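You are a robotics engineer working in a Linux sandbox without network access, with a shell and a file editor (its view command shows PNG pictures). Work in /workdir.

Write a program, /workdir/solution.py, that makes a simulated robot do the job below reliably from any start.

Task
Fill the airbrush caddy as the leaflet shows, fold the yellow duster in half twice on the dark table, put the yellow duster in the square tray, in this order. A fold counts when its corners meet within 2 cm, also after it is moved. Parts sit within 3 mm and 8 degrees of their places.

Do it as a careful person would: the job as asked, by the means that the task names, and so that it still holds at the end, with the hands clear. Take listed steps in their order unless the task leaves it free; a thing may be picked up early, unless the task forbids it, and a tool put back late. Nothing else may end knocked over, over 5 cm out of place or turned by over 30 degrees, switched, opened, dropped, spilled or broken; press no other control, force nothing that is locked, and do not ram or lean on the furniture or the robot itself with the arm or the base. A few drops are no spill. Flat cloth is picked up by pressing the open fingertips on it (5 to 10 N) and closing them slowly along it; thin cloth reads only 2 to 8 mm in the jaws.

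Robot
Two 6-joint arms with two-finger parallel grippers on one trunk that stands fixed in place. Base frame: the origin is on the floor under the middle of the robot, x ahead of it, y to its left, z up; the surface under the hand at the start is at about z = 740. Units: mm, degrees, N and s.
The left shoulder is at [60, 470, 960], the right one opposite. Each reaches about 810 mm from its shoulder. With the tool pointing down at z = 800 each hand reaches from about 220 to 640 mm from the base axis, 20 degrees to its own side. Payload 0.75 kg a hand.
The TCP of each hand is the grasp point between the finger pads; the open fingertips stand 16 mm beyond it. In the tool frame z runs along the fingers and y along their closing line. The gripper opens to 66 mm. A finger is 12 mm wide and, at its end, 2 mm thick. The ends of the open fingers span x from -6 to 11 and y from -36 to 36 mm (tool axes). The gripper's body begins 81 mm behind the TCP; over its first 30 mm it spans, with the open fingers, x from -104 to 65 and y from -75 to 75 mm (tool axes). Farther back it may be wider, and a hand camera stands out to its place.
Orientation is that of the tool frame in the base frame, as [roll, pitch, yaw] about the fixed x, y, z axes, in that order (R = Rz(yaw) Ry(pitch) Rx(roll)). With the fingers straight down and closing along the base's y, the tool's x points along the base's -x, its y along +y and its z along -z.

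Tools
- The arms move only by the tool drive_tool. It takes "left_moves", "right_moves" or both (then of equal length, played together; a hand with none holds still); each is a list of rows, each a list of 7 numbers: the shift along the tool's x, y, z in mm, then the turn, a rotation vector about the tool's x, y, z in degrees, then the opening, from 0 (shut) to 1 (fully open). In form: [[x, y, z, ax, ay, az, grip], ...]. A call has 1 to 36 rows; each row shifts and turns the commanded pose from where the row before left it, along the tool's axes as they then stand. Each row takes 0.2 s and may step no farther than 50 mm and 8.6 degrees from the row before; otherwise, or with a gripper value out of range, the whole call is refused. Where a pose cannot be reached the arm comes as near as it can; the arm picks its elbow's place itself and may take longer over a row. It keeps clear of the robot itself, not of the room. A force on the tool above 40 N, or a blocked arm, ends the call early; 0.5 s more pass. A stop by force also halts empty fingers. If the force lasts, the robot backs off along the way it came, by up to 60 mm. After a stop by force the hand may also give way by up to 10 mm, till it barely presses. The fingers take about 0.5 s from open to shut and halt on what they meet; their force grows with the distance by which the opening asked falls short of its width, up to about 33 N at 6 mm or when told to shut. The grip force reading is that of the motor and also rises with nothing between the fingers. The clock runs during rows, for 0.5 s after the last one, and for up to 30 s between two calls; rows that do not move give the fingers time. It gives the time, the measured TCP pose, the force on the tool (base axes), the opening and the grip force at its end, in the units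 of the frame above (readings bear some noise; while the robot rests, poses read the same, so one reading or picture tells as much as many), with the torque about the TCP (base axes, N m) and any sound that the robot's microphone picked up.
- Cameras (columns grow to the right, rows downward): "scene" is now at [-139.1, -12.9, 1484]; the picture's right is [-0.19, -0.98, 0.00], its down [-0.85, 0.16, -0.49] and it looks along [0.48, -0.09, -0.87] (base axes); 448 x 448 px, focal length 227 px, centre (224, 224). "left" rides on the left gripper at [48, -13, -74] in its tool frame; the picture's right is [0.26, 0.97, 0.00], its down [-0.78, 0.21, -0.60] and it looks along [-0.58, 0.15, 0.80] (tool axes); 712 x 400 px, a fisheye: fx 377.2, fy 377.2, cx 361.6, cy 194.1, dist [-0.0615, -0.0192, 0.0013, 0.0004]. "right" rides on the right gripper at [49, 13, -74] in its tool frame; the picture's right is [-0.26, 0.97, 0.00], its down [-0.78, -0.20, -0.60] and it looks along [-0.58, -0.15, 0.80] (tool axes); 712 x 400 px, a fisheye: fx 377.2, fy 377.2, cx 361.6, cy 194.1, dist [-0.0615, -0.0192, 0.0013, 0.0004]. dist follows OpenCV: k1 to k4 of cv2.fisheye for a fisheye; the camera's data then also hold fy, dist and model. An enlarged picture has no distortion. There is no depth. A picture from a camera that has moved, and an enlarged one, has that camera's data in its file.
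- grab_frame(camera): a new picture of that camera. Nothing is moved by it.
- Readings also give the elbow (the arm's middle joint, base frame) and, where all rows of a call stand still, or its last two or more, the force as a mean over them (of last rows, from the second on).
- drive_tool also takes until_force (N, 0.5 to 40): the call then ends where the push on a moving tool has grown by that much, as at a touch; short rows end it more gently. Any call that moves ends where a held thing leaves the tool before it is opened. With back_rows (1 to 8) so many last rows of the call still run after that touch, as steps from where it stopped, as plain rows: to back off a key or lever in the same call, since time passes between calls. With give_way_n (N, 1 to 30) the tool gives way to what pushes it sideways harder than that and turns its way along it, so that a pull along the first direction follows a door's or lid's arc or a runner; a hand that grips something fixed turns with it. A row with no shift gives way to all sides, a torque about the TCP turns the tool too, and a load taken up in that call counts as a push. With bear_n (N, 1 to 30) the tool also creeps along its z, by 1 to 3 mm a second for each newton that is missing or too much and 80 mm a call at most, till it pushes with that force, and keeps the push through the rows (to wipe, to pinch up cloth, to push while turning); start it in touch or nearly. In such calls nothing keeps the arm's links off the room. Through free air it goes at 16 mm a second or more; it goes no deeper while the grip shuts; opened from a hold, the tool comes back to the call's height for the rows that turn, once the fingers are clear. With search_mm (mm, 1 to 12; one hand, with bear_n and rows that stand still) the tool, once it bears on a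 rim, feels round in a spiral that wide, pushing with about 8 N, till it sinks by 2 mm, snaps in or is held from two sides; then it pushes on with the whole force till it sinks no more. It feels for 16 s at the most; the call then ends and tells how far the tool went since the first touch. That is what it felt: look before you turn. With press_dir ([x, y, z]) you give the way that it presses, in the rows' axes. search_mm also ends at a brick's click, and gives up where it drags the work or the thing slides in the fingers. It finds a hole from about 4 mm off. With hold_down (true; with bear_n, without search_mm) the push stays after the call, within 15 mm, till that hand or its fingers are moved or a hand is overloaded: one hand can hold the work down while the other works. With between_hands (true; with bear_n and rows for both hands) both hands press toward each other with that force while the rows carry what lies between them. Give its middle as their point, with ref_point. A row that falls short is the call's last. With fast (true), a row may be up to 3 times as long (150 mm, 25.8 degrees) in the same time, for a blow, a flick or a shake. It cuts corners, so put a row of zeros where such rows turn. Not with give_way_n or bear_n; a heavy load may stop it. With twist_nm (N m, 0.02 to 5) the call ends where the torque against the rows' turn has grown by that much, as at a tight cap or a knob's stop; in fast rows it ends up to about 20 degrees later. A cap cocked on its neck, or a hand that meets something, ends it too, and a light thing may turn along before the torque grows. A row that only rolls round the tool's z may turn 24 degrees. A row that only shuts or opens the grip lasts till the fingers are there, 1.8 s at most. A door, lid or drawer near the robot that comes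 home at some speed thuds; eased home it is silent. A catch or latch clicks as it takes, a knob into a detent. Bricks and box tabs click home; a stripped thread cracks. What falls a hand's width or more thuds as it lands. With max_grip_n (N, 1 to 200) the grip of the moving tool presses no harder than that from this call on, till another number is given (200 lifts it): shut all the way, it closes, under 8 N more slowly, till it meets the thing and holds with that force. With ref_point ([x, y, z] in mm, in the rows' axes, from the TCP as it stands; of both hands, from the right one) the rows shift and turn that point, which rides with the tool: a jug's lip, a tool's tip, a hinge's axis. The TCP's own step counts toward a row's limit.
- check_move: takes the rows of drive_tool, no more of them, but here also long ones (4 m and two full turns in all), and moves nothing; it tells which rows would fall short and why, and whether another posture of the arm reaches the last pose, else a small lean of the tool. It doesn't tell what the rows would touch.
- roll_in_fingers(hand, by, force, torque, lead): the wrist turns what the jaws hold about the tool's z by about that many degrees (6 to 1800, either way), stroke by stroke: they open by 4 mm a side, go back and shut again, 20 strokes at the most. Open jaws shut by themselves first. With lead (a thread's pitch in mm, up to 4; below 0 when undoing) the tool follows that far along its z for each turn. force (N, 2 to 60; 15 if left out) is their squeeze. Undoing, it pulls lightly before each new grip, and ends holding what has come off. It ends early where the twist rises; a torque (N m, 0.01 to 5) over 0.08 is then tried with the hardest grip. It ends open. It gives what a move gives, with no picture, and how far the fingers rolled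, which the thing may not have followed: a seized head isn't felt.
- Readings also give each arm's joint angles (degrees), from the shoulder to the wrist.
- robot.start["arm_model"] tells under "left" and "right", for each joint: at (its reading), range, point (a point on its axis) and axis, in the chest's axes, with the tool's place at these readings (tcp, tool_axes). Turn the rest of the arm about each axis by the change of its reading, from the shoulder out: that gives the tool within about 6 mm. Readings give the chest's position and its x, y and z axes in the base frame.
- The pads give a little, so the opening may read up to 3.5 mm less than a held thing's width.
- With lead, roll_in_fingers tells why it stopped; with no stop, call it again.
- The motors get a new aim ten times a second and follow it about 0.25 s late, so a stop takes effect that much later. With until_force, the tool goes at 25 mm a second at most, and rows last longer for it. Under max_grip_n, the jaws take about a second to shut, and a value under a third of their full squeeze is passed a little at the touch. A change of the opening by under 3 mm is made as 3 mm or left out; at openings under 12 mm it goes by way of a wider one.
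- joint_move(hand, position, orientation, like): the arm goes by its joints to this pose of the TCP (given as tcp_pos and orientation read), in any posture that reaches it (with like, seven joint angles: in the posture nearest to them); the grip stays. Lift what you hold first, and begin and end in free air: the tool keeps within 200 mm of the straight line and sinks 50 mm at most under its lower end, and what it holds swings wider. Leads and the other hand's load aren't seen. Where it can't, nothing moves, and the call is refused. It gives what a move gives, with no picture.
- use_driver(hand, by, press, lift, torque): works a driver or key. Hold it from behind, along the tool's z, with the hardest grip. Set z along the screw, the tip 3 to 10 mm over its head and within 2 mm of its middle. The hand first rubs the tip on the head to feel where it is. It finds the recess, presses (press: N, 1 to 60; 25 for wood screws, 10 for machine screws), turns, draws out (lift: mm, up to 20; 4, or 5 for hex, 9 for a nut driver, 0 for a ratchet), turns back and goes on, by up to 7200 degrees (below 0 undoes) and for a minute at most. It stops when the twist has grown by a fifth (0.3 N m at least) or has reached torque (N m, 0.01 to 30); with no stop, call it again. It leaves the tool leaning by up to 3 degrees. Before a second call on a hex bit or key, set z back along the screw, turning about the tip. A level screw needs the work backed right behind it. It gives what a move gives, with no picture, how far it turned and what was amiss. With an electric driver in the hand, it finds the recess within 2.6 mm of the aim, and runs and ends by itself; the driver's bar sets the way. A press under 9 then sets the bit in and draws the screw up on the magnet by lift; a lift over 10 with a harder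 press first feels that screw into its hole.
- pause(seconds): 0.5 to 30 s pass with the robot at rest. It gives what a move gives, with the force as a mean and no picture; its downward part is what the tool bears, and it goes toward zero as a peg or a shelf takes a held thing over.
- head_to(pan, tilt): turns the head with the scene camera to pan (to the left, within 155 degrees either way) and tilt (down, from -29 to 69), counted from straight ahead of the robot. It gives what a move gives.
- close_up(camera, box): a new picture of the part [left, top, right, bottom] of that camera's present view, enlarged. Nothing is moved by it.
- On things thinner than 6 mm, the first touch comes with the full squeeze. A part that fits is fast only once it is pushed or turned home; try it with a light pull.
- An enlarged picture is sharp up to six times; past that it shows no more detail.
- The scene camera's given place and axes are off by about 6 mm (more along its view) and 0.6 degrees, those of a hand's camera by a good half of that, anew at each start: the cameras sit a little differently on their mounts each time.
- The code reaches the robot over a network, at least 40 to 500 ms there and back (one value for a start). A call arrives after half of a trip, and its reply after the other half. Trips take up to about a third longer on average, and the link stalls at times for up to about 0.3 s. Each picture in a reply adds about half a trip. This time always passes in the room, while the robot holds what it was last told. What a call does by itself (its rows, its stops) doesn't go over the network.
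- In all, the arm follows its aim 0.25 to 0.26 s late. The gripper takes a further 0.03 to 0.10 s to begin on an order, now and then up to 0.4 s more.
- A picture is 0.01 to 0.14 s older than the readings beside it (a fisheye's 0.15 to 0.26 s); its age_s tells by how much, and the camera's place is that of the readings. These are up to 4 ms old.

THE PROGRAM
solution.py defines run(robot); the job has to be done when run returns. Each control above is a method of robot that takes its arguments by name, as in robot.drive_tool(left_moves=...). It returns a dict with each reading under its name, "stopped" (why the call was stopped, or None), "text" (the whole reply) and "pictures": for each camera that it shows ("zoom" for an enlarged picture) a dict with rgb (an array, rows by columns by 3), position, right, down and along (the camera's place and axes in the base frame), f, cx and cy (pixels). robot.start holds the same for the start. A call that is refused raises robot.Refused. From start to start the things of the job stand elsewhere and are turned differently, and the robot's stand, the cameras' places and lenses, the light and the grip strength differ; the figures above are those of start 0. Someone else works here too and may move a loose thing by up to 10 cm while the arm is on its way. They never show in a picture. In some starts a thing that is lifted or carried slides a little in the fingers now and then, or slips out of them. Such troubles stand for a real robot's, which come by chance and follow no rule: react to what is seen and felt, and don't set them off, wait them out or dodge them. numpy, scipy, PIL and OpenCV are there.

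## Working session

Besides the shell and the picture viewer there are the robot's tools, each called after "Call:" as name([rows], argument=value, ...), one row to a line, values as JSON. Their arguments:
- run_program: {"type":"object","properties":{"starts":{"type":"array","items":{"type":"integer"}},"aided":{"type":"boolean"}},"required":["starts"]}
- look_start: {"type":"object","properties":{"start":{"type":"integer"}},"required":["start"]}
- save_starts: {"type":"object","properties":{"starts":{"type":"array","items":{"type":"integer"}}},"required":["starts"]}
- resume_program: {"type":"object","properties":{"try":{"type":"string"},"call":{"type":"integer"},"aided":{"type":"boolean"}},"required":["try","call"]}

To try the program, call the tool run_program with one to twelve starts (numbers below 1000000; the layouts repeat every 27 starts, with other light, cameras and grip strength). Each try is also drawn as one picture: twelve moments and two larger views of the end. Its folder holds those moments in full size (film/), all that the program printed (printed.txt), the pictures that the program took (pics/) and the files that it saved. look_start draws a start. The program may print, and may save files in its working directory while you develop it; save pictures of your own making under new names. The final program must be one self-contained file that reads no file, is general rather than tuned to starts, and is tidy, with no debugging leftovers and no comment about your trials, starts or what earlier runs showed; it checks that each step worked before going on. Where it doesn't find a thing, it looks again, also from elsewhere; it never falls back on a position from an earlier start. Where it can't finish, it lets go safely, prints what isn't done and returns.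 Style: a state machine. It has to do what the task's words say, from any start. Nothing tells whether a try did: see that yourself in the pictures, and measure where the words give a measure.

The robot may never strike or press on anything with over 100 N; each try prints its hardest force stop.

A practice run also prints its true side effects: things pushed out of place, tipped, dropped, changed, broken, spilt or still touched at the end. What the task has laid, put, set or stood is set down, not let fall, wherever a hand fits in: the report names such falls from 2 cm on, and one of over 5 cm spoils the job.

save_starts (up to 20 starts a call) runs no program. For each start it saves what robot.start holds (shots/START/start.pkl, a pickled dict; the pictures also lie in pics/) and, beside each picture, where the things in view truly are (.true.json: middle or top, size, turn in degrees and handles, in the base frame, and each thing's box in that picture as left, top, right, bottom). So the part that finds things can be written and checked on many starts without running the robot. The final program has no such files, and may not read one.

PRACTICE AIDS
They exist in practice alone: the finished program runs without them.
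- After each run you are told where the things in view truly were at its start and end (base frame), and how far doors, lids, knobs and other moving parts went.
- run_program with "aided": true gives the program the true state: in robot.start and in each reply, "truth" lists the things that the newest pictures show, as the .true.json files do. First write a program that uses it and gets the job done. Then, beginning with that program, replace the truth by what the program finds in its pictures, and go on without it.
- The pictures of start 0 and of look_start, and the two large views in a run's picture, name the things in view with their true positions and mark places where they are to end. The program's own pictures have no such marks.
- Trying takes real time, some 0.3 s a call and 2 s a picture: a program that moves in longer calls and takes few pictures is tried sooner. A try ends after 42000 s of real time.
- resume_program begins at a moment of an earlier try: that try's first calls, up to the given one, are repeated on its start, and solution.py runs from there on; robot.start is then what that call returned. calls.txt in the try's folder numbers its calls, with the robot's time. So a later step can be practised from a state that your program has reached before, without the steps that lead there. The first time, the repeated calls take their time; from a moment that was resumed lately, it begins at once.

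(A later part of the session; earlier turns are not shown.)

```bash
cd /workdir; cat src/20_shapes.py | sed -n 1,300p
```

```text
# ------------------------------------------------------------------ shapes
# A shape gives its signed distance, the edges and the coloured surface that
# an eye may see, and a sphere (middle, reach) that holds it.

TABLE_Z = 740.0
BOARD_Z = 750.0


def ring_points(radius, height, step, least=8):
    a = np.linspace(0, 2 * np.pi, max(least, int(2 * np.pi * radius / step)), endpoint=False)
    out = np.c_[np.cos(a), np.sin(a), 0 * a]
    return out * radius + Z * height, np.cross(Z, out)


def line_points(a, b, step):
    a, b = np.array(a, float), np.array(b, float)
    count = max(1, int(round(norm(b - a) / step)))
    along = (np.arange(count)[:, None] + 0.5) / count
    return a + along * (b - a), np.tile(unit(b - a), (count, 1))


def joined(pieces):
    return tuple(np.concatenate(column) for column in zip(*pieces))


def box_distance(points, low, high):
    out = np.maximum(np.array(low) - points, points - np.array(high))
    return norm(np.maximum(out, 0)) + np.minimum(out.max(-1), 0)


class Round:
    """A body of revolution about z. Each profile row holds a radius, a height
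    and the material from there to the next row."""

    def __init__(self, profile, faint=()):
        self.r = np.array([row[0] for row in profile], float)
        self.z = np.array([row[1] for row in profile], float)
        self.materials = [row[2] for row in profile[:-1]]
        self.rims = [i for i in range(len(profile)) if self.r[i] > 0 and i not in faint]
        self.radius, self.height = self.r.max(), self.z.max()
        self.middle = Z * (self.z.min() + self.height) / 2
        self.reach = np.hypot(self.radius, np.ptp(self.z) / 2)

    def distance(self, points):
        z = points[..., 2]
        side = np.hypot(points[..., 0], points[..., 1]) - np.interp(z, self.z[1:-1], self.r[1:-1])
        end = np.maximum(self.z[0] - z, z - self.height)
        return np.hypot(np.maximum(side, 0), np.maximum(end, 0)) + np.minimum(np.maximum(side, end), 0)

    def edges(self, eye, step):
        pieces = [ring_points(self.r[i], self.z[i], step) for i in self.rims]
        for r0, z0, r1, z1 in zip(self.r, self.z, self.r[1:], self.z[1:]):
            if z1 - z0 < 2.5:
                continue
            cosine = (r0 + (eye[2] - z0) * (r1 - r0) / (z1 - z0)) / max(np.hypot(*eye[:2]), 1e-6)
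            if abs(cosine) < 1:
                for side in (1, -1):
                    out = towards(bearing(eye) + side * np.arccos(cosine) / RAD)
                    pieces.append(line_points(out * r0 + Z * z0, out * r1 + Z * z1, step))
        return joined(pieces)

    def surface(self, step, eye=None):
        points, materials = [], []
        for r0, z0, r1, z1, material in zip(self.r, self.z, self.r[1:], self.z[1:], self.materials):
            for r, _, z in line_points((r0, 0, z0), (r1, 0, z1), step)[0]:
                ring = ring_points(r, z, step, least=3)[0]
                if eye is not None:
                    normal = unit(unit(ring * (1, 1, 0)) * (z1 - z0) - Z * (r1 - r0))
                    ring = ring[(normal * unit(eye - ring)).sum(1) > 0.35]
                points.append(ring)
                materials += [material] * len(ring)
        return np.concatenate(points), np.array(materials)


class Compound:
    """Several shapes, each at its own pose."""

    def __init__(self, members, middle, reach):
        self.members = [(shape, T, inverse(T)) for shape, T in members]
        self.middle, self.reach = np.array(middle, float), reach

    def distance(self, points):
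        return np.min([shape.distance(carry(back, points)) for shape, _, back in self.members], 0)

    def edges(self, eye, step):
        pieces = []
        for shape, T, back in self.members:
            points, tangents = shape.edges(carry(back, eye), step)
            pieces.append((carry(T, points), tangents @ T[:3, :3].T))
        return joined(pieces)

    def surface(self, step, eye=None):
        pieces = []
        for shape, T, back in self.members:
            points, materials = shape.surface(step, None if eye is None else carry(back, eye))
            pieces.append((carry(T, points), materials))
        return joined(pieces)


class Block:
    """A box whose edges are those of its top."""

    def __init__(self, low, high):
        self.low, self.high = np.array(low, float), np.array(high, float)
        self.middle, self.reach = (self.low + self.high) / 2, norm(self.high - self.low) / 2

    def distance(self, points):
        return box_distance(points, self.low, self.high)

    def edges(self, eye, step):
        (x0, y0, _), (x1, y1, z) = self.low, self.high
        corners = [(x0, y0, z), (x1, y0, z), (x1, y1, z), (x0, y1, z), (x0, y0, z)]
        return joined([line_points(a, b, 2 * step) for a, b in zip(corners, corners[1:])])


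def standing(radius, foot, *rows, faint=()):
    """A round part with a chamfered foot, given from the chamfer upwards."""
    return Round([(0, 0, foot), (radius - 1.1, 0, foot), (radius, 1.1, foot), *rows, (0, rows[-1][1], None)],
                 faint=(1, *(3 + i for i in faint)))


def bottle(colour, radius=12, shoulder=41):
    return standing(radius, colour, (radius, 7, colour + ' label'), (radius, 28, colour), (radius, shoulder, colour),
                    (8.2, shoulder + 3, colour), (8.2, shoulder + 13, colour), (4, shoulder + 15, colour),
                    (3, shoulder + 21, colour), faint=(0, 1))


def cup(radius, height):
    return standing(radius, 'mirror', (radius, height - 4.5, 'steel'), (3, height - 2.5, 'mirror'),
                    (2, height, 'steel'))


# The airbrush lies along its x axis, nose first; its air valve points along y.
BARREL = Round([(0, -75, 'red'), (3, -75, 'red'), (6.3, -35, 'red'), (6.3, -5, 'chrome'),
                (6, 45, 'chrome'), (2, 75, 'chrome'), (0, 75, None)], faint=(2, 4))
VALVE = Round([(0, 3, 'chrome'), (5.5, 3, 'chrome'), (5.5, 24, 'chrome'), (4.4, 24, 'chrome'),
               (4.4, 32, 'chrome'), (0, 32, None)], faint=(1, 3))
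TRIGGER = Round([(0, -16, 'chrome'), (4, -16, 'chrome'), (4, -14, 'chrome'), (1.3, -14, 'chrome'),
                 (1.3, -5, 'chrome'), (0, -5, None)], faint=(3, 4))
BARREL_AXIS, VALVE_AXIS = pose(turn(Y * 90)), pose(turn(-X * 90), X * 18)
AIRBRUSH = Compound([(BARREL, BARREL_AXIS), (VALVE, VALVE_AXIS), (TRIGGER, VALVE_AXIS)], (0, 0, 0), 76)
AIRBRUSH.radius = BARREL.radius

# The round parts in the leaflet's order: shape, ring colour, and the place and
# radius of the hole on the caddy (x away from its front, y to the left).
KIT = {
    'moisture trap': (standing(10.5, 'teal', (10.5, 26, 'black'), (10.5, 38, 'black'), (5, 38, 'black'),
                               (5, 45, 'black'), faint=(2,)),
                      'black', (4, 15.2), 10.9),
    'small colour cup': (cup(8.5, 27), 'steel', (4, 55.2), 8.95),
    'large colour cup': (cup(13, 30), 'steel', (4, 98.2), 13.45),
    'needle oil bottle': (standing(8.45, 'purple', (8.45, 4, 'purple label'), (8.45, 16, 'purple'),
                                   (8.45, 23, 'purple'), (8.2, 33.5, 'purple'), (4, 36, 'purple'),
                                   (3, 42, 'purple'), faint=(0, 1, 2)),
                          'purple', (4, -101.8), 8.9),
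    'nozzle pot': (standing(9.5, 'orange', (9.5, 18, 'orange'), (9.5, 27, 'orange'), (8.6, 28, 'orange'),
                            faint=(0, 2)),
                   'orange', (4, -61.8), 9.9),
    'brass hose coupler': (standing(7, 'brass', (7, 16, 'brass'), (7, 29, 'brass'), (6.5, 30, 'brass'),
                                    (2.8, 30, 'bore'), faint=(1,)),
                           'brass', (4, -23.8), 7.45),
    'cleaner bottle': (bottle('white', 15, 47), 'white', (49.8, 94.2), 15.55),
    'green paint bottle': (bottle('green'), 'green', (49.8, -97.8), 12.3),
    'blue paint bottle': (bottle('blue'), 'blue', (49.8, -50.8), 12.3),
    'yellow paint bottle': (bottle('yellow'), 'yellow', (49.8, -3.8), 12.3),
    'red paint bottle': (bottle('red'), 'red', (49.8, 43.2), 12.3),
}


def shape_of(name):
    return KIT[name][0] if name in KIT else AIRBRUSH


def key_colour(name):
    return KIT[name][1] if name in KIT else 'red'


class Caddy:
    """The caddy, with its origin under its middle at the height of the board."""
    TOP, SHELF, FLOOR, RING_WIDTH = 21.0, 13.0, 9.0, 3.5
    GROOVE = pose(turn(Z * 90), (-36.9, 0.2, FLOOR + BARREL.radius))
    SHELF_EDGE = [(-16.2, 120), (-72.2, 120), (-72.2, 25.9), (-44.3, 25.9), (-44.3, 76.7), (-29.5, 76.7),
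                  (-29.5, -76.7), (-44.3, -76.7), (-44.3, 10.7), (-72.2, 10.7), (-72.2, -120), (-16.2, -120)]
    middle, reach = Z * 10, 141

    def __init__(self):
        self.rack = Block((-16.2, -120, 0), (73.8, 120, self.TOP))
        self.shelf = Block((-72.2, -120, 0), (-16.2, 120, self.SHELF))

    def distance(self, points):
        return np.minimum(self.rack.distance(points), self.shelf.distance(points))

    def edges(self, eye, step):
        pieces = [self.rack.edges(eye, step)]
        for a, b in zip(self.SHELF_EDGE, self.SHELF_EDGE[1:]):
            pieces.append(line_points((*a, self.SHELF), (*b, self.SHELF), 2 * step))
        for _, _, (x, y), radius in KIT.values():
            for r in (radius, radius + self.RING_WIDTH):
                points, tangents = ring_points(r, self.TOP, step)
                pieces.append((points + (x, y, 0), tangents))
        return joined(pieces)


class Tray:
    """The square tray, with its origin under its middle."""
    HALF, RIM, FLOOR = 100.0, 22.0, 4.0
    middle, reach = Z * 11, 142

    def __init__(self):
        self.outside = Block((-self.HALF, -self.HALF, 0), (self.HALF, self.HALF, self.RIM))
        self.hollow = Block((4 - self.HALF, 4 - self.HALF, self.FLOOR), (self.HALF - 4, self.HALF - 4, 500))

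    def distance(self, points):
        return np.maximum(self.outside.distance(points), -self.hollow.distance(points))

    def edges(self, eye, step):
        return self.outside.edges(eye, step)


CADDY, TRAY = Caddy(), Tray()
BOARD = Block((-170, -150, -10), (170, 150, 0))
BOARD_FROM_CADDY = pose(position=(-91, 0, 0))


class Fingers:
    """Both fingers at one opening, in the tool frame."""
    TIP = 16.0
    DEPTHS = np.array([0, 58, 64, 76, 85, 97.0])
    BACK = np.array([-1, -21.5, -27, -31, -22, -22.0])
    FRONT = np.array([8.5, 20.7, 29, 32, 22, 22.0])
    middle, reach = -Z * 33, 85

    def __init__(self, opening):
        self.half = opening / 2 + 0.5

    def section(self, depth):
        """Spans in x and in |y| at a depth behind the fingertips."""
        return (np.interp(depth, self.DEPTHS, self.BACK), np.interp(depth, self.DEPTHS, self.FRONT),
                self.half + 0.09 * depth, self.half + np.minimum(2.9 + 0.41 * depth, 27))

    def distance(self, points):
        x, y, depth = points[..., 0], abs(points[..., 1]), self.TIP - points[..., 2]
        back, front, inner, outer = self.section(np.clip(depth, 0, None))
        return np.max([back - x, x - front, inner - y, y - outer, -depth], 0)

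    def points(self):
        out = []
        for depth in (0, 5, 10, 16, 23, 30, 38, 46, 55, 64, 76, 88):
            back, front, inner, outer = self.section(depth)
            for x in np.linspace(back, front, 2 + depth // 20):
                out += [(x, side * y, self.TIP - depth) for side in (1, -1) for y in (inner, outer)]
        return np.array(out)


class Fingertips:
    """The outline of the fingers' ends as the hand camera sees it."""
    middle, reach = Z * Fingers.TIP, 0

    def __init__(self, opening):
        self.fingers = Fingers(opening)

    def edges(self, eye, step):
        (back, front, inner, outer), far = self.fingers.section(0), self.fingers.section(32)
        tip = Fingers.TIP
        return joined([line_points(np.multiply(a, (1, side, 1)), np.multiply(b, (1, side, 1)), 1) for side in (1, -1)
                       for a, b in (((back, inner, tip), (far[0], far[2], tip - 32)),
                                    ((front, outer, tip), (far[1], far[3], tip - 32)),
                                    ((back + 0.5, inner, tip), (front - 0.5, inner, tip)))])


def hand_points(side):
    """Points on the rail, the hand camera, the mount opposite it and the wrist."""
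    rail = [(x, y, -81) for x in (-22, -7, 7, 22) for y in np.linspace(-76, 76, 11)]
    plate = [(x, y, -107) for x in (-36, 36) for y in np.linspace(-76, 76, 11)]
    camera = [(x, y - 15 * side, z) for x, z in ((42, -83), (48, -74), (57, -70), (63, -78), (68, -87))
              for y in (-10, 0, 10)]
    mount = [(x, y, z) for x, z in ((-37, -86), (-60, -112), (-74, -106), (-87, -100), (-100, -94), (-114, -118))
             for y in (-21, -7, 7, 21)]
    wrist = [(x, y, z) for x in (-30, 30) for y in (-30, 0, 30) for z in (-135, -170, -205)]
    return np.array(rail + plate + camera + mount + wrist, float)


class Thing:
    """A shape at a pose, with the covariance of that pose."""

    def __init__(self, name, shape, T, doubt=spread(1.5, 2)):
        self.name, self.shape, self.T, self.doubt = name, shape, T, doubt
        self.plain = True       # whether it is beyond doubt which way up it is

    def at(self, T):
        return Thing(self.name, self.shape, T, self.doubt)

    @property
    def middle(self):
        return carry(self.T, self.shape.middle)

    def distance(self, points):
        return self.shape.distance(carry(inverse(self.T), points))
```

```bash
cd /workdir; wc -l src/*.py; ls dev dev/drv; ls runs | tail -20
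```

```text
   116 src/10_geometry.py
   300 src/20_shapes.py
   340 src/30_vision.py
   334 src/35_scene.py
   361 src/40_arm.py
   293 src/50_plan.py
   239 src/60_parts.py
   360 src/70_cloth.py
   231 src/80_job.py
  2574 total
dev:
70_cloth_019.py
70_cloth_020.py
70_cloth_021.py
a.png
an1.py
an10.py
an11.py
an2.py
an3.py
an4.py
an5.py
an6.py
an7.py
an8.py
an9.py
b.png
ba.pkl
ba.py
base.py
build.py
cache
colours.pkl
cs.py
data.py
drv
dry6.py
dry7.py
dry8.py
dry_cloth.py
e1.py
e2.py
e3.py
e4.py
fake.py
fing.py
fing2.py
fing3.py
g1.py
g2.py
g3.py
hooks.py
jl.py
jl2.py
jl3.py
k1.py
k2.py
kin.py
lib.py
m0.png
m1.png
m2.png
mont.py
mos.py
old_cloth_c6.py
old_cloth_corner_over.py
old_cloth_drape.py
onduster.py
ov.py
partviews.pkl
prof.py
prof2.py
prof3.py
pt.py
sub.py
sum.py
t1.py
t2.py
t3.py
t4.py
t5.py
t6.py
var.sh

dev/drv:
aided1.py
c1.py
c10.py
c11.py
c2.py
c3.py
c4.py
c5.py
c6.py
c7.py
c8.py
c9.py
none.py
steps.py
util.py
v.py
021_start822
021_start849
021_start876
021_start903
021_start930
021_start957
021_start984
022_start957
023_start1027
023_start1055
023_start1083
023_start1112
023_start1141
023_start1169
023_start1198
023_start1228
023_start1259
023_start1294
023_start1317
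023_start999
```

```bash
cd /workdir; cat src/10_geometry.py src/20_shapes.py
```

```text
"""Fill the airbrush caddy, fold the duster twice and lay it in the tray.

Units are mm and degrees. A pose is a 4x4 matrix. A twist is a shift and a
rotation vector, in world axes, about the origin of the pose it applies to.
The world is the robot's base frame as the levelled scene camera sees it.
"""
import itertools
import re
from collections import Counter
from contextlib import suppress

import cv2
import numpy as np
from scipy.linalg import block_diag
from scipy.spatial import cKDTree
from scipy.spatial.transform import Rotation

cv2.setNumThreads(1)

X, Y, Z = np.eye(3)
RAD = np.pi / 180


# ---------------------------------------------------------------- geometry

def norm(v):
    return np.linalg.norm(v, axis=-1)


def unit(v):
    v = np.asarray(v, float)
    return v / np.maximum(norm(v), 1e-9)[..., None]


def turn(vector):
    return cv2.Rodrigues(np.asarray(vector, float) * RAD)[0]


def turn_of(matrix):
    return Rotation.from_matrix(matrix).as_rotvec() / RAD


def angle(a, b):
    return np.arccos(np.clip(unit(a) @ unit(b), -1, 1)) / RAD


def bearing(v):
    return np.arctan2(v[1], v[0]) / RAD


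def towards(heading):
    return np.array([np.cos(heading * RAD), np.sin(heading * RAD), 0.0])


def wrap(degrees):
    return (degrees + 180) % 360 - 180


def pose(rotation=None, position=(0, 0, 0)):
    T = np.eye(4)
    if rotation is not None:
        T[:3, :3] = rotation
    T[:3, 3] = position
    return T


def inverse(T):
    return pose(T[:3, :3].T, -T[:3, :3].T @ T[:3, 3])


def carry(T, points):
    return np.asarray(points) @ T[:3, :3].T + T[:3, 3]


def shifted(T, shift):
    T = T.copy()
    T[..., :3, 3] += shift
    return T


def twisted(T, twist):
    T = shifted(T, twist[:3])
    T[..., :3, :3] = turn(twist[3:]) @ T[..., :3, :3]
    return T


def twist_between(A, B):
    return np.r_[B[:3, 3] - A[:3, 3], turn_of(B[:3, :3] @ A[:3, :3].T)]


def lever(arm):
    """The matrix that restates a twist about a point `arm` away."""
    M = np.eye(6)
    M[:3, 3:] = np.cross(np.eye(3), arm).T * RAD
    return M


def swing(a, b):
    """The shortest rotation that takes direction a to direction b."""
    axis = np.cross(a, b)
    if norm(axis) < 1e-6:
        axis = np.cross(a, X if abs(unit(a)[0]) < 0.7 else Y)
    return turn(unit(axis) * angle(a, b))


def spread(shift, tilt, axes=None):
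    """Covariance of a twist from standard deviations along the given axes."""
    B = np.diag(np.r_[np.ones(3) * shift, np.ones(3) * tilt])
    if axes is not None:
        B = np.kron(np.eye(2), axes) @ B
    return B @ B.T


def pointing(heading, lean=0.0):
    """Tool axes: fingers down, then leaning towards a heading, camera behind."""
    return turn(Z * heading) @ turn(-Y * lean) @ np.diag([-1.0, 1.0, -1.0])


# ------------------------------------------------------------------ shapes
# A shape gives its signed distance, the edges and the coloured surface that
# an eye may see, and a sphere (middle, reach) that holds it.

TABLE_Z = 740.0
BOARD_Z = 750.0


def ring_points(radius, height, step, least=8):
    a = np.linspace(0, 2 * np.pi, max(least, int(2 * np.pi * radius / step)), endpoint=False)
    out = np.c_[np.cos(a), np.sin(a), 0 * a]
    return out * radius + Z * height, np.cross(Z, out)


def line_points(a, b, step):
    a, b = np.array(a, float), np.array(b, float)
    count = max(1, int(round(norm(b - a) / step)))
    along = (np.arange(count)[:, None] + 0.5) / count
    return a + along * (b - a), np.tile(unit(b - a), (count, 1))


def joined(pieces):
    return tuple(np.concatenate(column) for column in zip(*pieces))


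def box_distance(points, low, high):
    out = np.maximum(np.array(low) - points, points - np.array(high))
    return norm(np.maximum(out, 0)) + np.minimum(out.max(-1), 0)


class Round:
    """A body of revolution about z. Each profile row holds a radius, a height
    and the material from there to the next row."""

    def __init__(self, profile, faint=()):
        self.r = np.array([row[0] for row in profile], float)
        self.z = np.array([row[1] for row in profile], float)
        self.materials = [row[2] for row in profile[:-1]]
        self.rims = [i for i in range(len(profile)) if self.r[i] > 0 and i not in faint]
        self.radius, self.height = self.r.max(), self.z.max()
        self.middle = Z * (self.z.min() + self.height) / 2
        self.reach = np.hypot(self.radius, np.ptp(self.z) / 2)

    def distance(self, points):
        z = points[..., 2]
        side = np.hypot(points[..., 0], points[..., 1]) - np.interp(z, self.z[1:-1], self.r[1:-1])
        end = np.maximum(self.z[0] - z, z - self.height)
        return np.hypot(np.maximum(side, 0), np.maximum(end, 0)) + np.minimum(np.maximum(side, end), 0)

    def edges(self, eye, step):
        pieces = [ring_points(self.r[i], self.z[i], step) for i in self.rims]
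        for r0, z0, r1, z1 in zip(self.r, self.z, self.r[1:], self.z[1:]):
            if z1 - z0 < 2.5:
                continue
            cosine = (r0 + (eye[2] - z0) * (r1 - r0) / (z1 - z0)) / max(np.hypot(*eye[:2]), 1e-6)
            if abs(cosine) < 1:
                for side in (1, -1):
                    out = towards(bearing(eye) + side * np.arccos(cosine) / RAD)
                    pieces.append(line_points(out * r0 + Z * z0, out * r1 + Z * z1, step))
        return joined(pieces)

    def surface(self, step, eye=None):
        points, materials = [], []
        for r0, z0, r1, z1, material in zip(self.r, self.z, self.r[1:], self.z[1:], self.materials):
            for r, _, z in line_points((r0, 0, z0), (r1, 0, z1), step)[0]:
                ring = ring_points(r, z, step, least=3)[0]
                if eye is not None:
                    normal = unit(unit(ring * (1, 1, 0)) * (z1 - z0) - Z * (r1 - r0))
                    ring = ring[(normal * unit(eye - ring)).sum(1) > 0.35]
                points.append(ring)
                materials += [material] * len(ring)
        return np.concatenate(points), np.array(materials)


class Compound:
    """Several shapes, each at its own pose."""

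    def __init__(self, members, middle, reach):
        self.members = [(shape, T, inverse(T)) for shape, T in members]
        self.middle, self.reach = np.array(middle, float), reach

    def distance(self, points):
        return np.min([shape.distance(carry(back, points)) for shape, _, back in self.members], 0)

    def edges(self, eye, step):
        pieces = []
        for shape, T, back in self.members:
            points, tangents = shape.edges(carry(back, eye), step)
            pieces.append((carry(T, points), tangents @ T[:3, :3].T))
        return joined(pieces)

    def surface(self, step, eye=None):
        pieces = []
        for shape, T, back in self.members:
            points, materials = shape.surface(step, None if eye is None else carry(back, eye))
            pieces.append((carry(T, points), materials))
        return joined(pieces)


class Block:
    """A box whose edges are those of its top."""

    def __init__(self, low, high):
        self.low, self.high = np.array(low, float), np.array(high, float)
        self.middle, self.reach = (self.low + self.high) / 2, norm(self.high - self.low) / 2

    def distance(self, points):
        return box_distance(points, self.low, self.high)

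    def edges(self, eye, step):
        (x0, y0, _), (x1, y1, z) = self.low, self.high
        corners = [(x0, y0, z), (x1, y0, z), (x1, y1, z), (x0, y1, z), (x0, y0, z)]
        return joined([line_points(a, b, 2 * step) for a, b in zip(corners, corners[1:])])


def standing(radius, foot, *rows, faint=()):
    """A round part with a chamfered foot, given from the chamfer upwards."""
    return Round([(0, 0, foot), (radius - 1.1, 0, foot), (radius, 1.1, foot), *rows, (0, rows[-1][1], None)],
                 faint=(1, *(3 + i for i in faint)))


def bottle(colour, radius=12, shoulder=41):
    return standing(radius, colour, (radius, 7, colour + ' label'), (radius, 28, colour), (radius, shoulder, colour),
                    (8.2, shoulder + 3, colour), (8.2, shoulder + 13, colour), (4, shoulder + 15, colour),
                    (3, shoulder + 21, colour), faint=(0, 1))


def cup(radius, height):
    return standing(radius, 'mirror', (radius, height - 4.5, 'steel'), (3, height - 2.5, 'mirror'),
                    (2, height, 'steel'))


# The airbrush lies along its x axis, nose first; its air valve points along y.
BARREL = Round([(0, -75, 'red'), (3, -75, 'red'), (6.3, -35, 'red'), (6.3, -5, 'chrome'),
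                (6, 45, 'chrome'), (2, 75, 'chrome'), (0, 75, None)], faint=(2, 4))
VALVE = Round([(0, 3, 'chrome'), (5.5, 3, 'chrome'), (5.5, 24, 'chrome'), (4.4, 24, 'chrome'),
               (4.4, 32, 'chrome'), (0, 32, None)], faint=(1, 3))
TRIGGER = Round([(0, -16, 'chrome'), (4, -16, 'chrome'), (4, -14, 'chrome'), (1.3, -14, 'chrome'),
                 (1.3, -5, 'chrome'), (0, -5, None)], faint=(3, 4))
BARREL_AXIS, VALVE_AXIS = pose(turn(Y * 90)), pose(turn(-X * 90), X * 18)
AIRBRUSH = Compound([(BARREL, BARREL_AXIS), (VALVE, VALVE_AXIS), (TRIGGER, VALVE_AXIS)], (0, 0, 0), 76)
AIRBRUSH.radius = BARREL.radius

# The round parts in the leaflet's order: shape, ring colour, and the place and
# radius of the hole on the caddy (x away from its front, y to the left).
KIT = {
    'moisture trap': (standing(10.5, 'teal', (10.5, 26, 'black'), (10.5, 38, 'black'), (5, 38, 'black'),
                               (5, 45, 'black'), faint=(2,)),
                      'black', (4, 15.2), 10.9),
    'small colour cup': (cup(8.5, 27), 'steel', (4, 55.2), 8.95),
    'large colour cup': (cup(13, 30), 'steel', (4, 98.2), 13.45),
    'needle oil bottle': (standing(8.45, 'purple', (8.45, 4, 'purple label'), (8.45, 16, 'purple'),
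                                   (8.45, 23, 'purple'), (8.2, 33.5, 'purple'), (4, 36, 'purple'),
                                   (3, 42, 'purple'), faint=(0, 1, 2)),
                          'purple', (4, -101.8), 8.9),
    'nozzle pot': (standing(9.5, 'orange', (9.5, 18, 'orange'), (9.5, 27, 'orange'), (8.6, 28, 'orange'),
                            faint=(0, 2)),
                   'orange', (4, -61.8), 9.9),
    'brass hose coupler': (standing(7, 'brass', (7, 16, 'brass'), (7, 29, 'brass'), (6.5, 30, 'brass'),
                                    (2.8, 30, 'bore'), faint=(1,)),
                           'brass', (4, -23.8), 7.45),
    'cleaner bottle': (bottle('white', 15, 47), 'white', (49.8, 94.2), 15.55),
    'green paint bottle': (bottle('green'), 'green', (49.8, -97.8), 12.3),
    'blue paint bottle': (bottle('blue'), 'blue', (49.8, -50.8), 12.3),
    'yellow paint bottle': (bottle('yellow'), 'yellow', (49.8, -3.8), 12.3),
    'red paint bottle': (bottle('red'), 'red', (49.8, 43.2), 12.3),
}


def shape_of(name):
    return KIT[name][0] if name in KIT else AIRBRUSH


def key_colour(name):
    return KIT[name][1] if name in KIT else 'red'


class Caddy:
    """The caddy, with its origin under its middle at the height of the board."""
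    TOP, SHELF, FLOOR, RING_WIDTH = 21.0, 13.0, 9.0, 3.5
    GROOVE = pose(turn(Z * 90), (-36.9, 0.2, FLOOR + BARREL.radius))
    SHELF_EDGE = [(-16.2, 120), (-72.2, 120), (-72.2, 25.9), (-44.3, 25.9), (-44.3, 76.7), (-29.5, 76.7),
                  (-29.5, -76.7), (-44.3, -76.7), (-44.3, 10.7), (-72.2, 10.7), (-72.2, -120), (-16.2, -120)]
    middle, reach = Z * 10, 141

    def __init__(self):
        self.rack = Block((-16.2, -120, 0), (73.8, 120, self.TOP))
        self.shelf = Block((-72.2, -120, 0), (-16.2, 120, self.SHELF))

    def distance(self, points):
        return np.minimum(self.rack.distance(points), self.shelf.distance(points))

    def edges(self, eye, step):
        pieces = [self.rack.edges(eye, step)]
        for a, b in zip(self.SHELF_EDGE, self.SHELF_EDGE[1:]):
            pieces.append(line_points((*a, self.SHELF), (*b, self.SHELF), 2 * step))
        for _, _, (x, y), radius in KIT.values():
            for r in (radius, radius + self.RING_WIDTH):
                points, tangents = ring_points(r, self.TOP, step)
                pieces.append((points + (x, y, 0), tangents))
        return joined(pieces)


class Tray:
    """The square tray, with its origin under its middle."""
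    HALF, RIM, FLOOR = 100.0, 22.0, 4.0
    middle, reach = Z * 11, 142

    def __init__(self):
        self.outside = Block((-self.HALF, -self.HALF, 0), (self.HALF, self.HALF, self.RIM))
        self.hollow = Block((4 - self.HALF, 4 - self.HALF, self.FLOOR), (self.HALF - 4, self.HALF - 4, 500))

    def distance(self, points):
        return np.maximum(self.outside.distance(points), -self.hollow.distance(points))

    def edges(self, eye, step):
        return self.outside.edges(eye, step)


CADDY, TRAY = Caddy(), Tray()
BOARD = Block((-170, -150, -10), (170, 150, 0))
BOARD_FROM_CADDY = pose(position=(-91, 0, 0))


class Fingers:
    """Both fingers at one opening, in the tool frame."""
    TIP = 16.0
    DEPTHS = np.array([0, 58, 64, 76, 85, 97.0])
    BACK = np.array([-1, -21.5, -27, -31, -22, -22.0])
    FRONT = np.array([8.5, 20.7, 29, 32, 22, 22.0])
    middle, reach = -Z * 33, 85

    def __init__(self, opening):
        self.half = opening / 2 + 0.5

    def section(self, depth):
        """Spans in x and in |y| at a depth behind the fingertips."""
        return (np.interp(depth, self.DEPTHS, self.BACK), np.interp(depth, self.DEPTHS, self.FRONT),
                self.half + 0.09 * depth, self.half + np.minimum(2.9 + 0.41 * depth, 27))

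    def distance(self, points):
        x, y, depth = points[..., 0], abs(points[..., 1]), self.TIP - points[..., 2]
        back, front, inner, outer = self.section(np.clip(depth, 0, None))
        return np.max([back - x, x - front, inner - y, y - outer, -depth], 0)

    def points(self):
        out = []
        for depth in (0, 5, 10, 16, 23, 30, 38, 46, 55, 64, 76, 88):
            back, front, inner, outer = self.section(depth)
            for x in np.linspace(back, front, 2 + depth // 20):
                out += [(x, side * y, self.TIP - depth) for side in (1, -1) for y in (inner, outer)]
        return np.array(out)


class Fingertips:
    """The outline of the fingers' ends as the hand camera sees it."""
    middle, reach = Z * Fingers.TIP, 0

    def __init__(self, opening):
        self.fingers = Fingers(opening)

    def edges(self, eye, step):
        (back, front, inner, outer), far = self.fingers.section(0), self.fingers.section(32)
        tip = Fingers.TIP
        return joined([line_points(np.multiply(a, (1, side, 1)), np.multiply(b, (1, side, 1)), 1) for side in (1, -1)
                       for a, b in (((back, inner, tip), (far[0], far[2], tip - 32)),
                                    ((front, outer, tip), (far[1], far[3], tip - 32)),
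                                    ((back + 0.5, inner, tip), (front - 0.5, inner, tip)))])


def hand_points(side):
    """Points on the rail, the hand camera, the mount opposite it and the wrist."""
    rail = [(x, y, -81) for x in (-22, -7, 7, 22) for y in np.linspace(-76, 76, 11)]
    plate = [(x, y, -107) for x in (-36, 36) for y in np.linspace(-76, 76, 11)]
    camera = [(x, y - 15 * side, z) for x, z in ((42, -83), (48, -74), (57, -70), (63, -78), (68, -87))
              for y in (-10, 0, 10)]
    mount = [(x, y, z) for x, z in ((-37, -86), (-60, -112), (-74, -106), (-87, -100), (-100, -94), (-114, -118))
             for y in (-21, -7, 7, 21)]
    wrist = [(x, y, z) for x in (-30, 30) for y in (-30, 0, 30) for z in (-135, -170, -205)]
    return np.array(rail + plate + camera + mount + wrist, float)


class Thing:
    """A shape at a pose, with the covariance of that pose."""

    def __init__(self, name, shape, T, doubt=spread(1.5, 2)):
        self.name, self.shape, self.T, self.doubt = name, shape, T, doubt
        self.plain = True       # whether it is beyond doubt which way up it is

    def at(self, T):
        return Thing(self.name, self.shape, T, self.doubt)

    @property
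    def middle(self):
        return carry(self.T, self.shape.middle)

    def distance(self, points):
        return self.shape.distance(carry(inverse(self.T), points))
```

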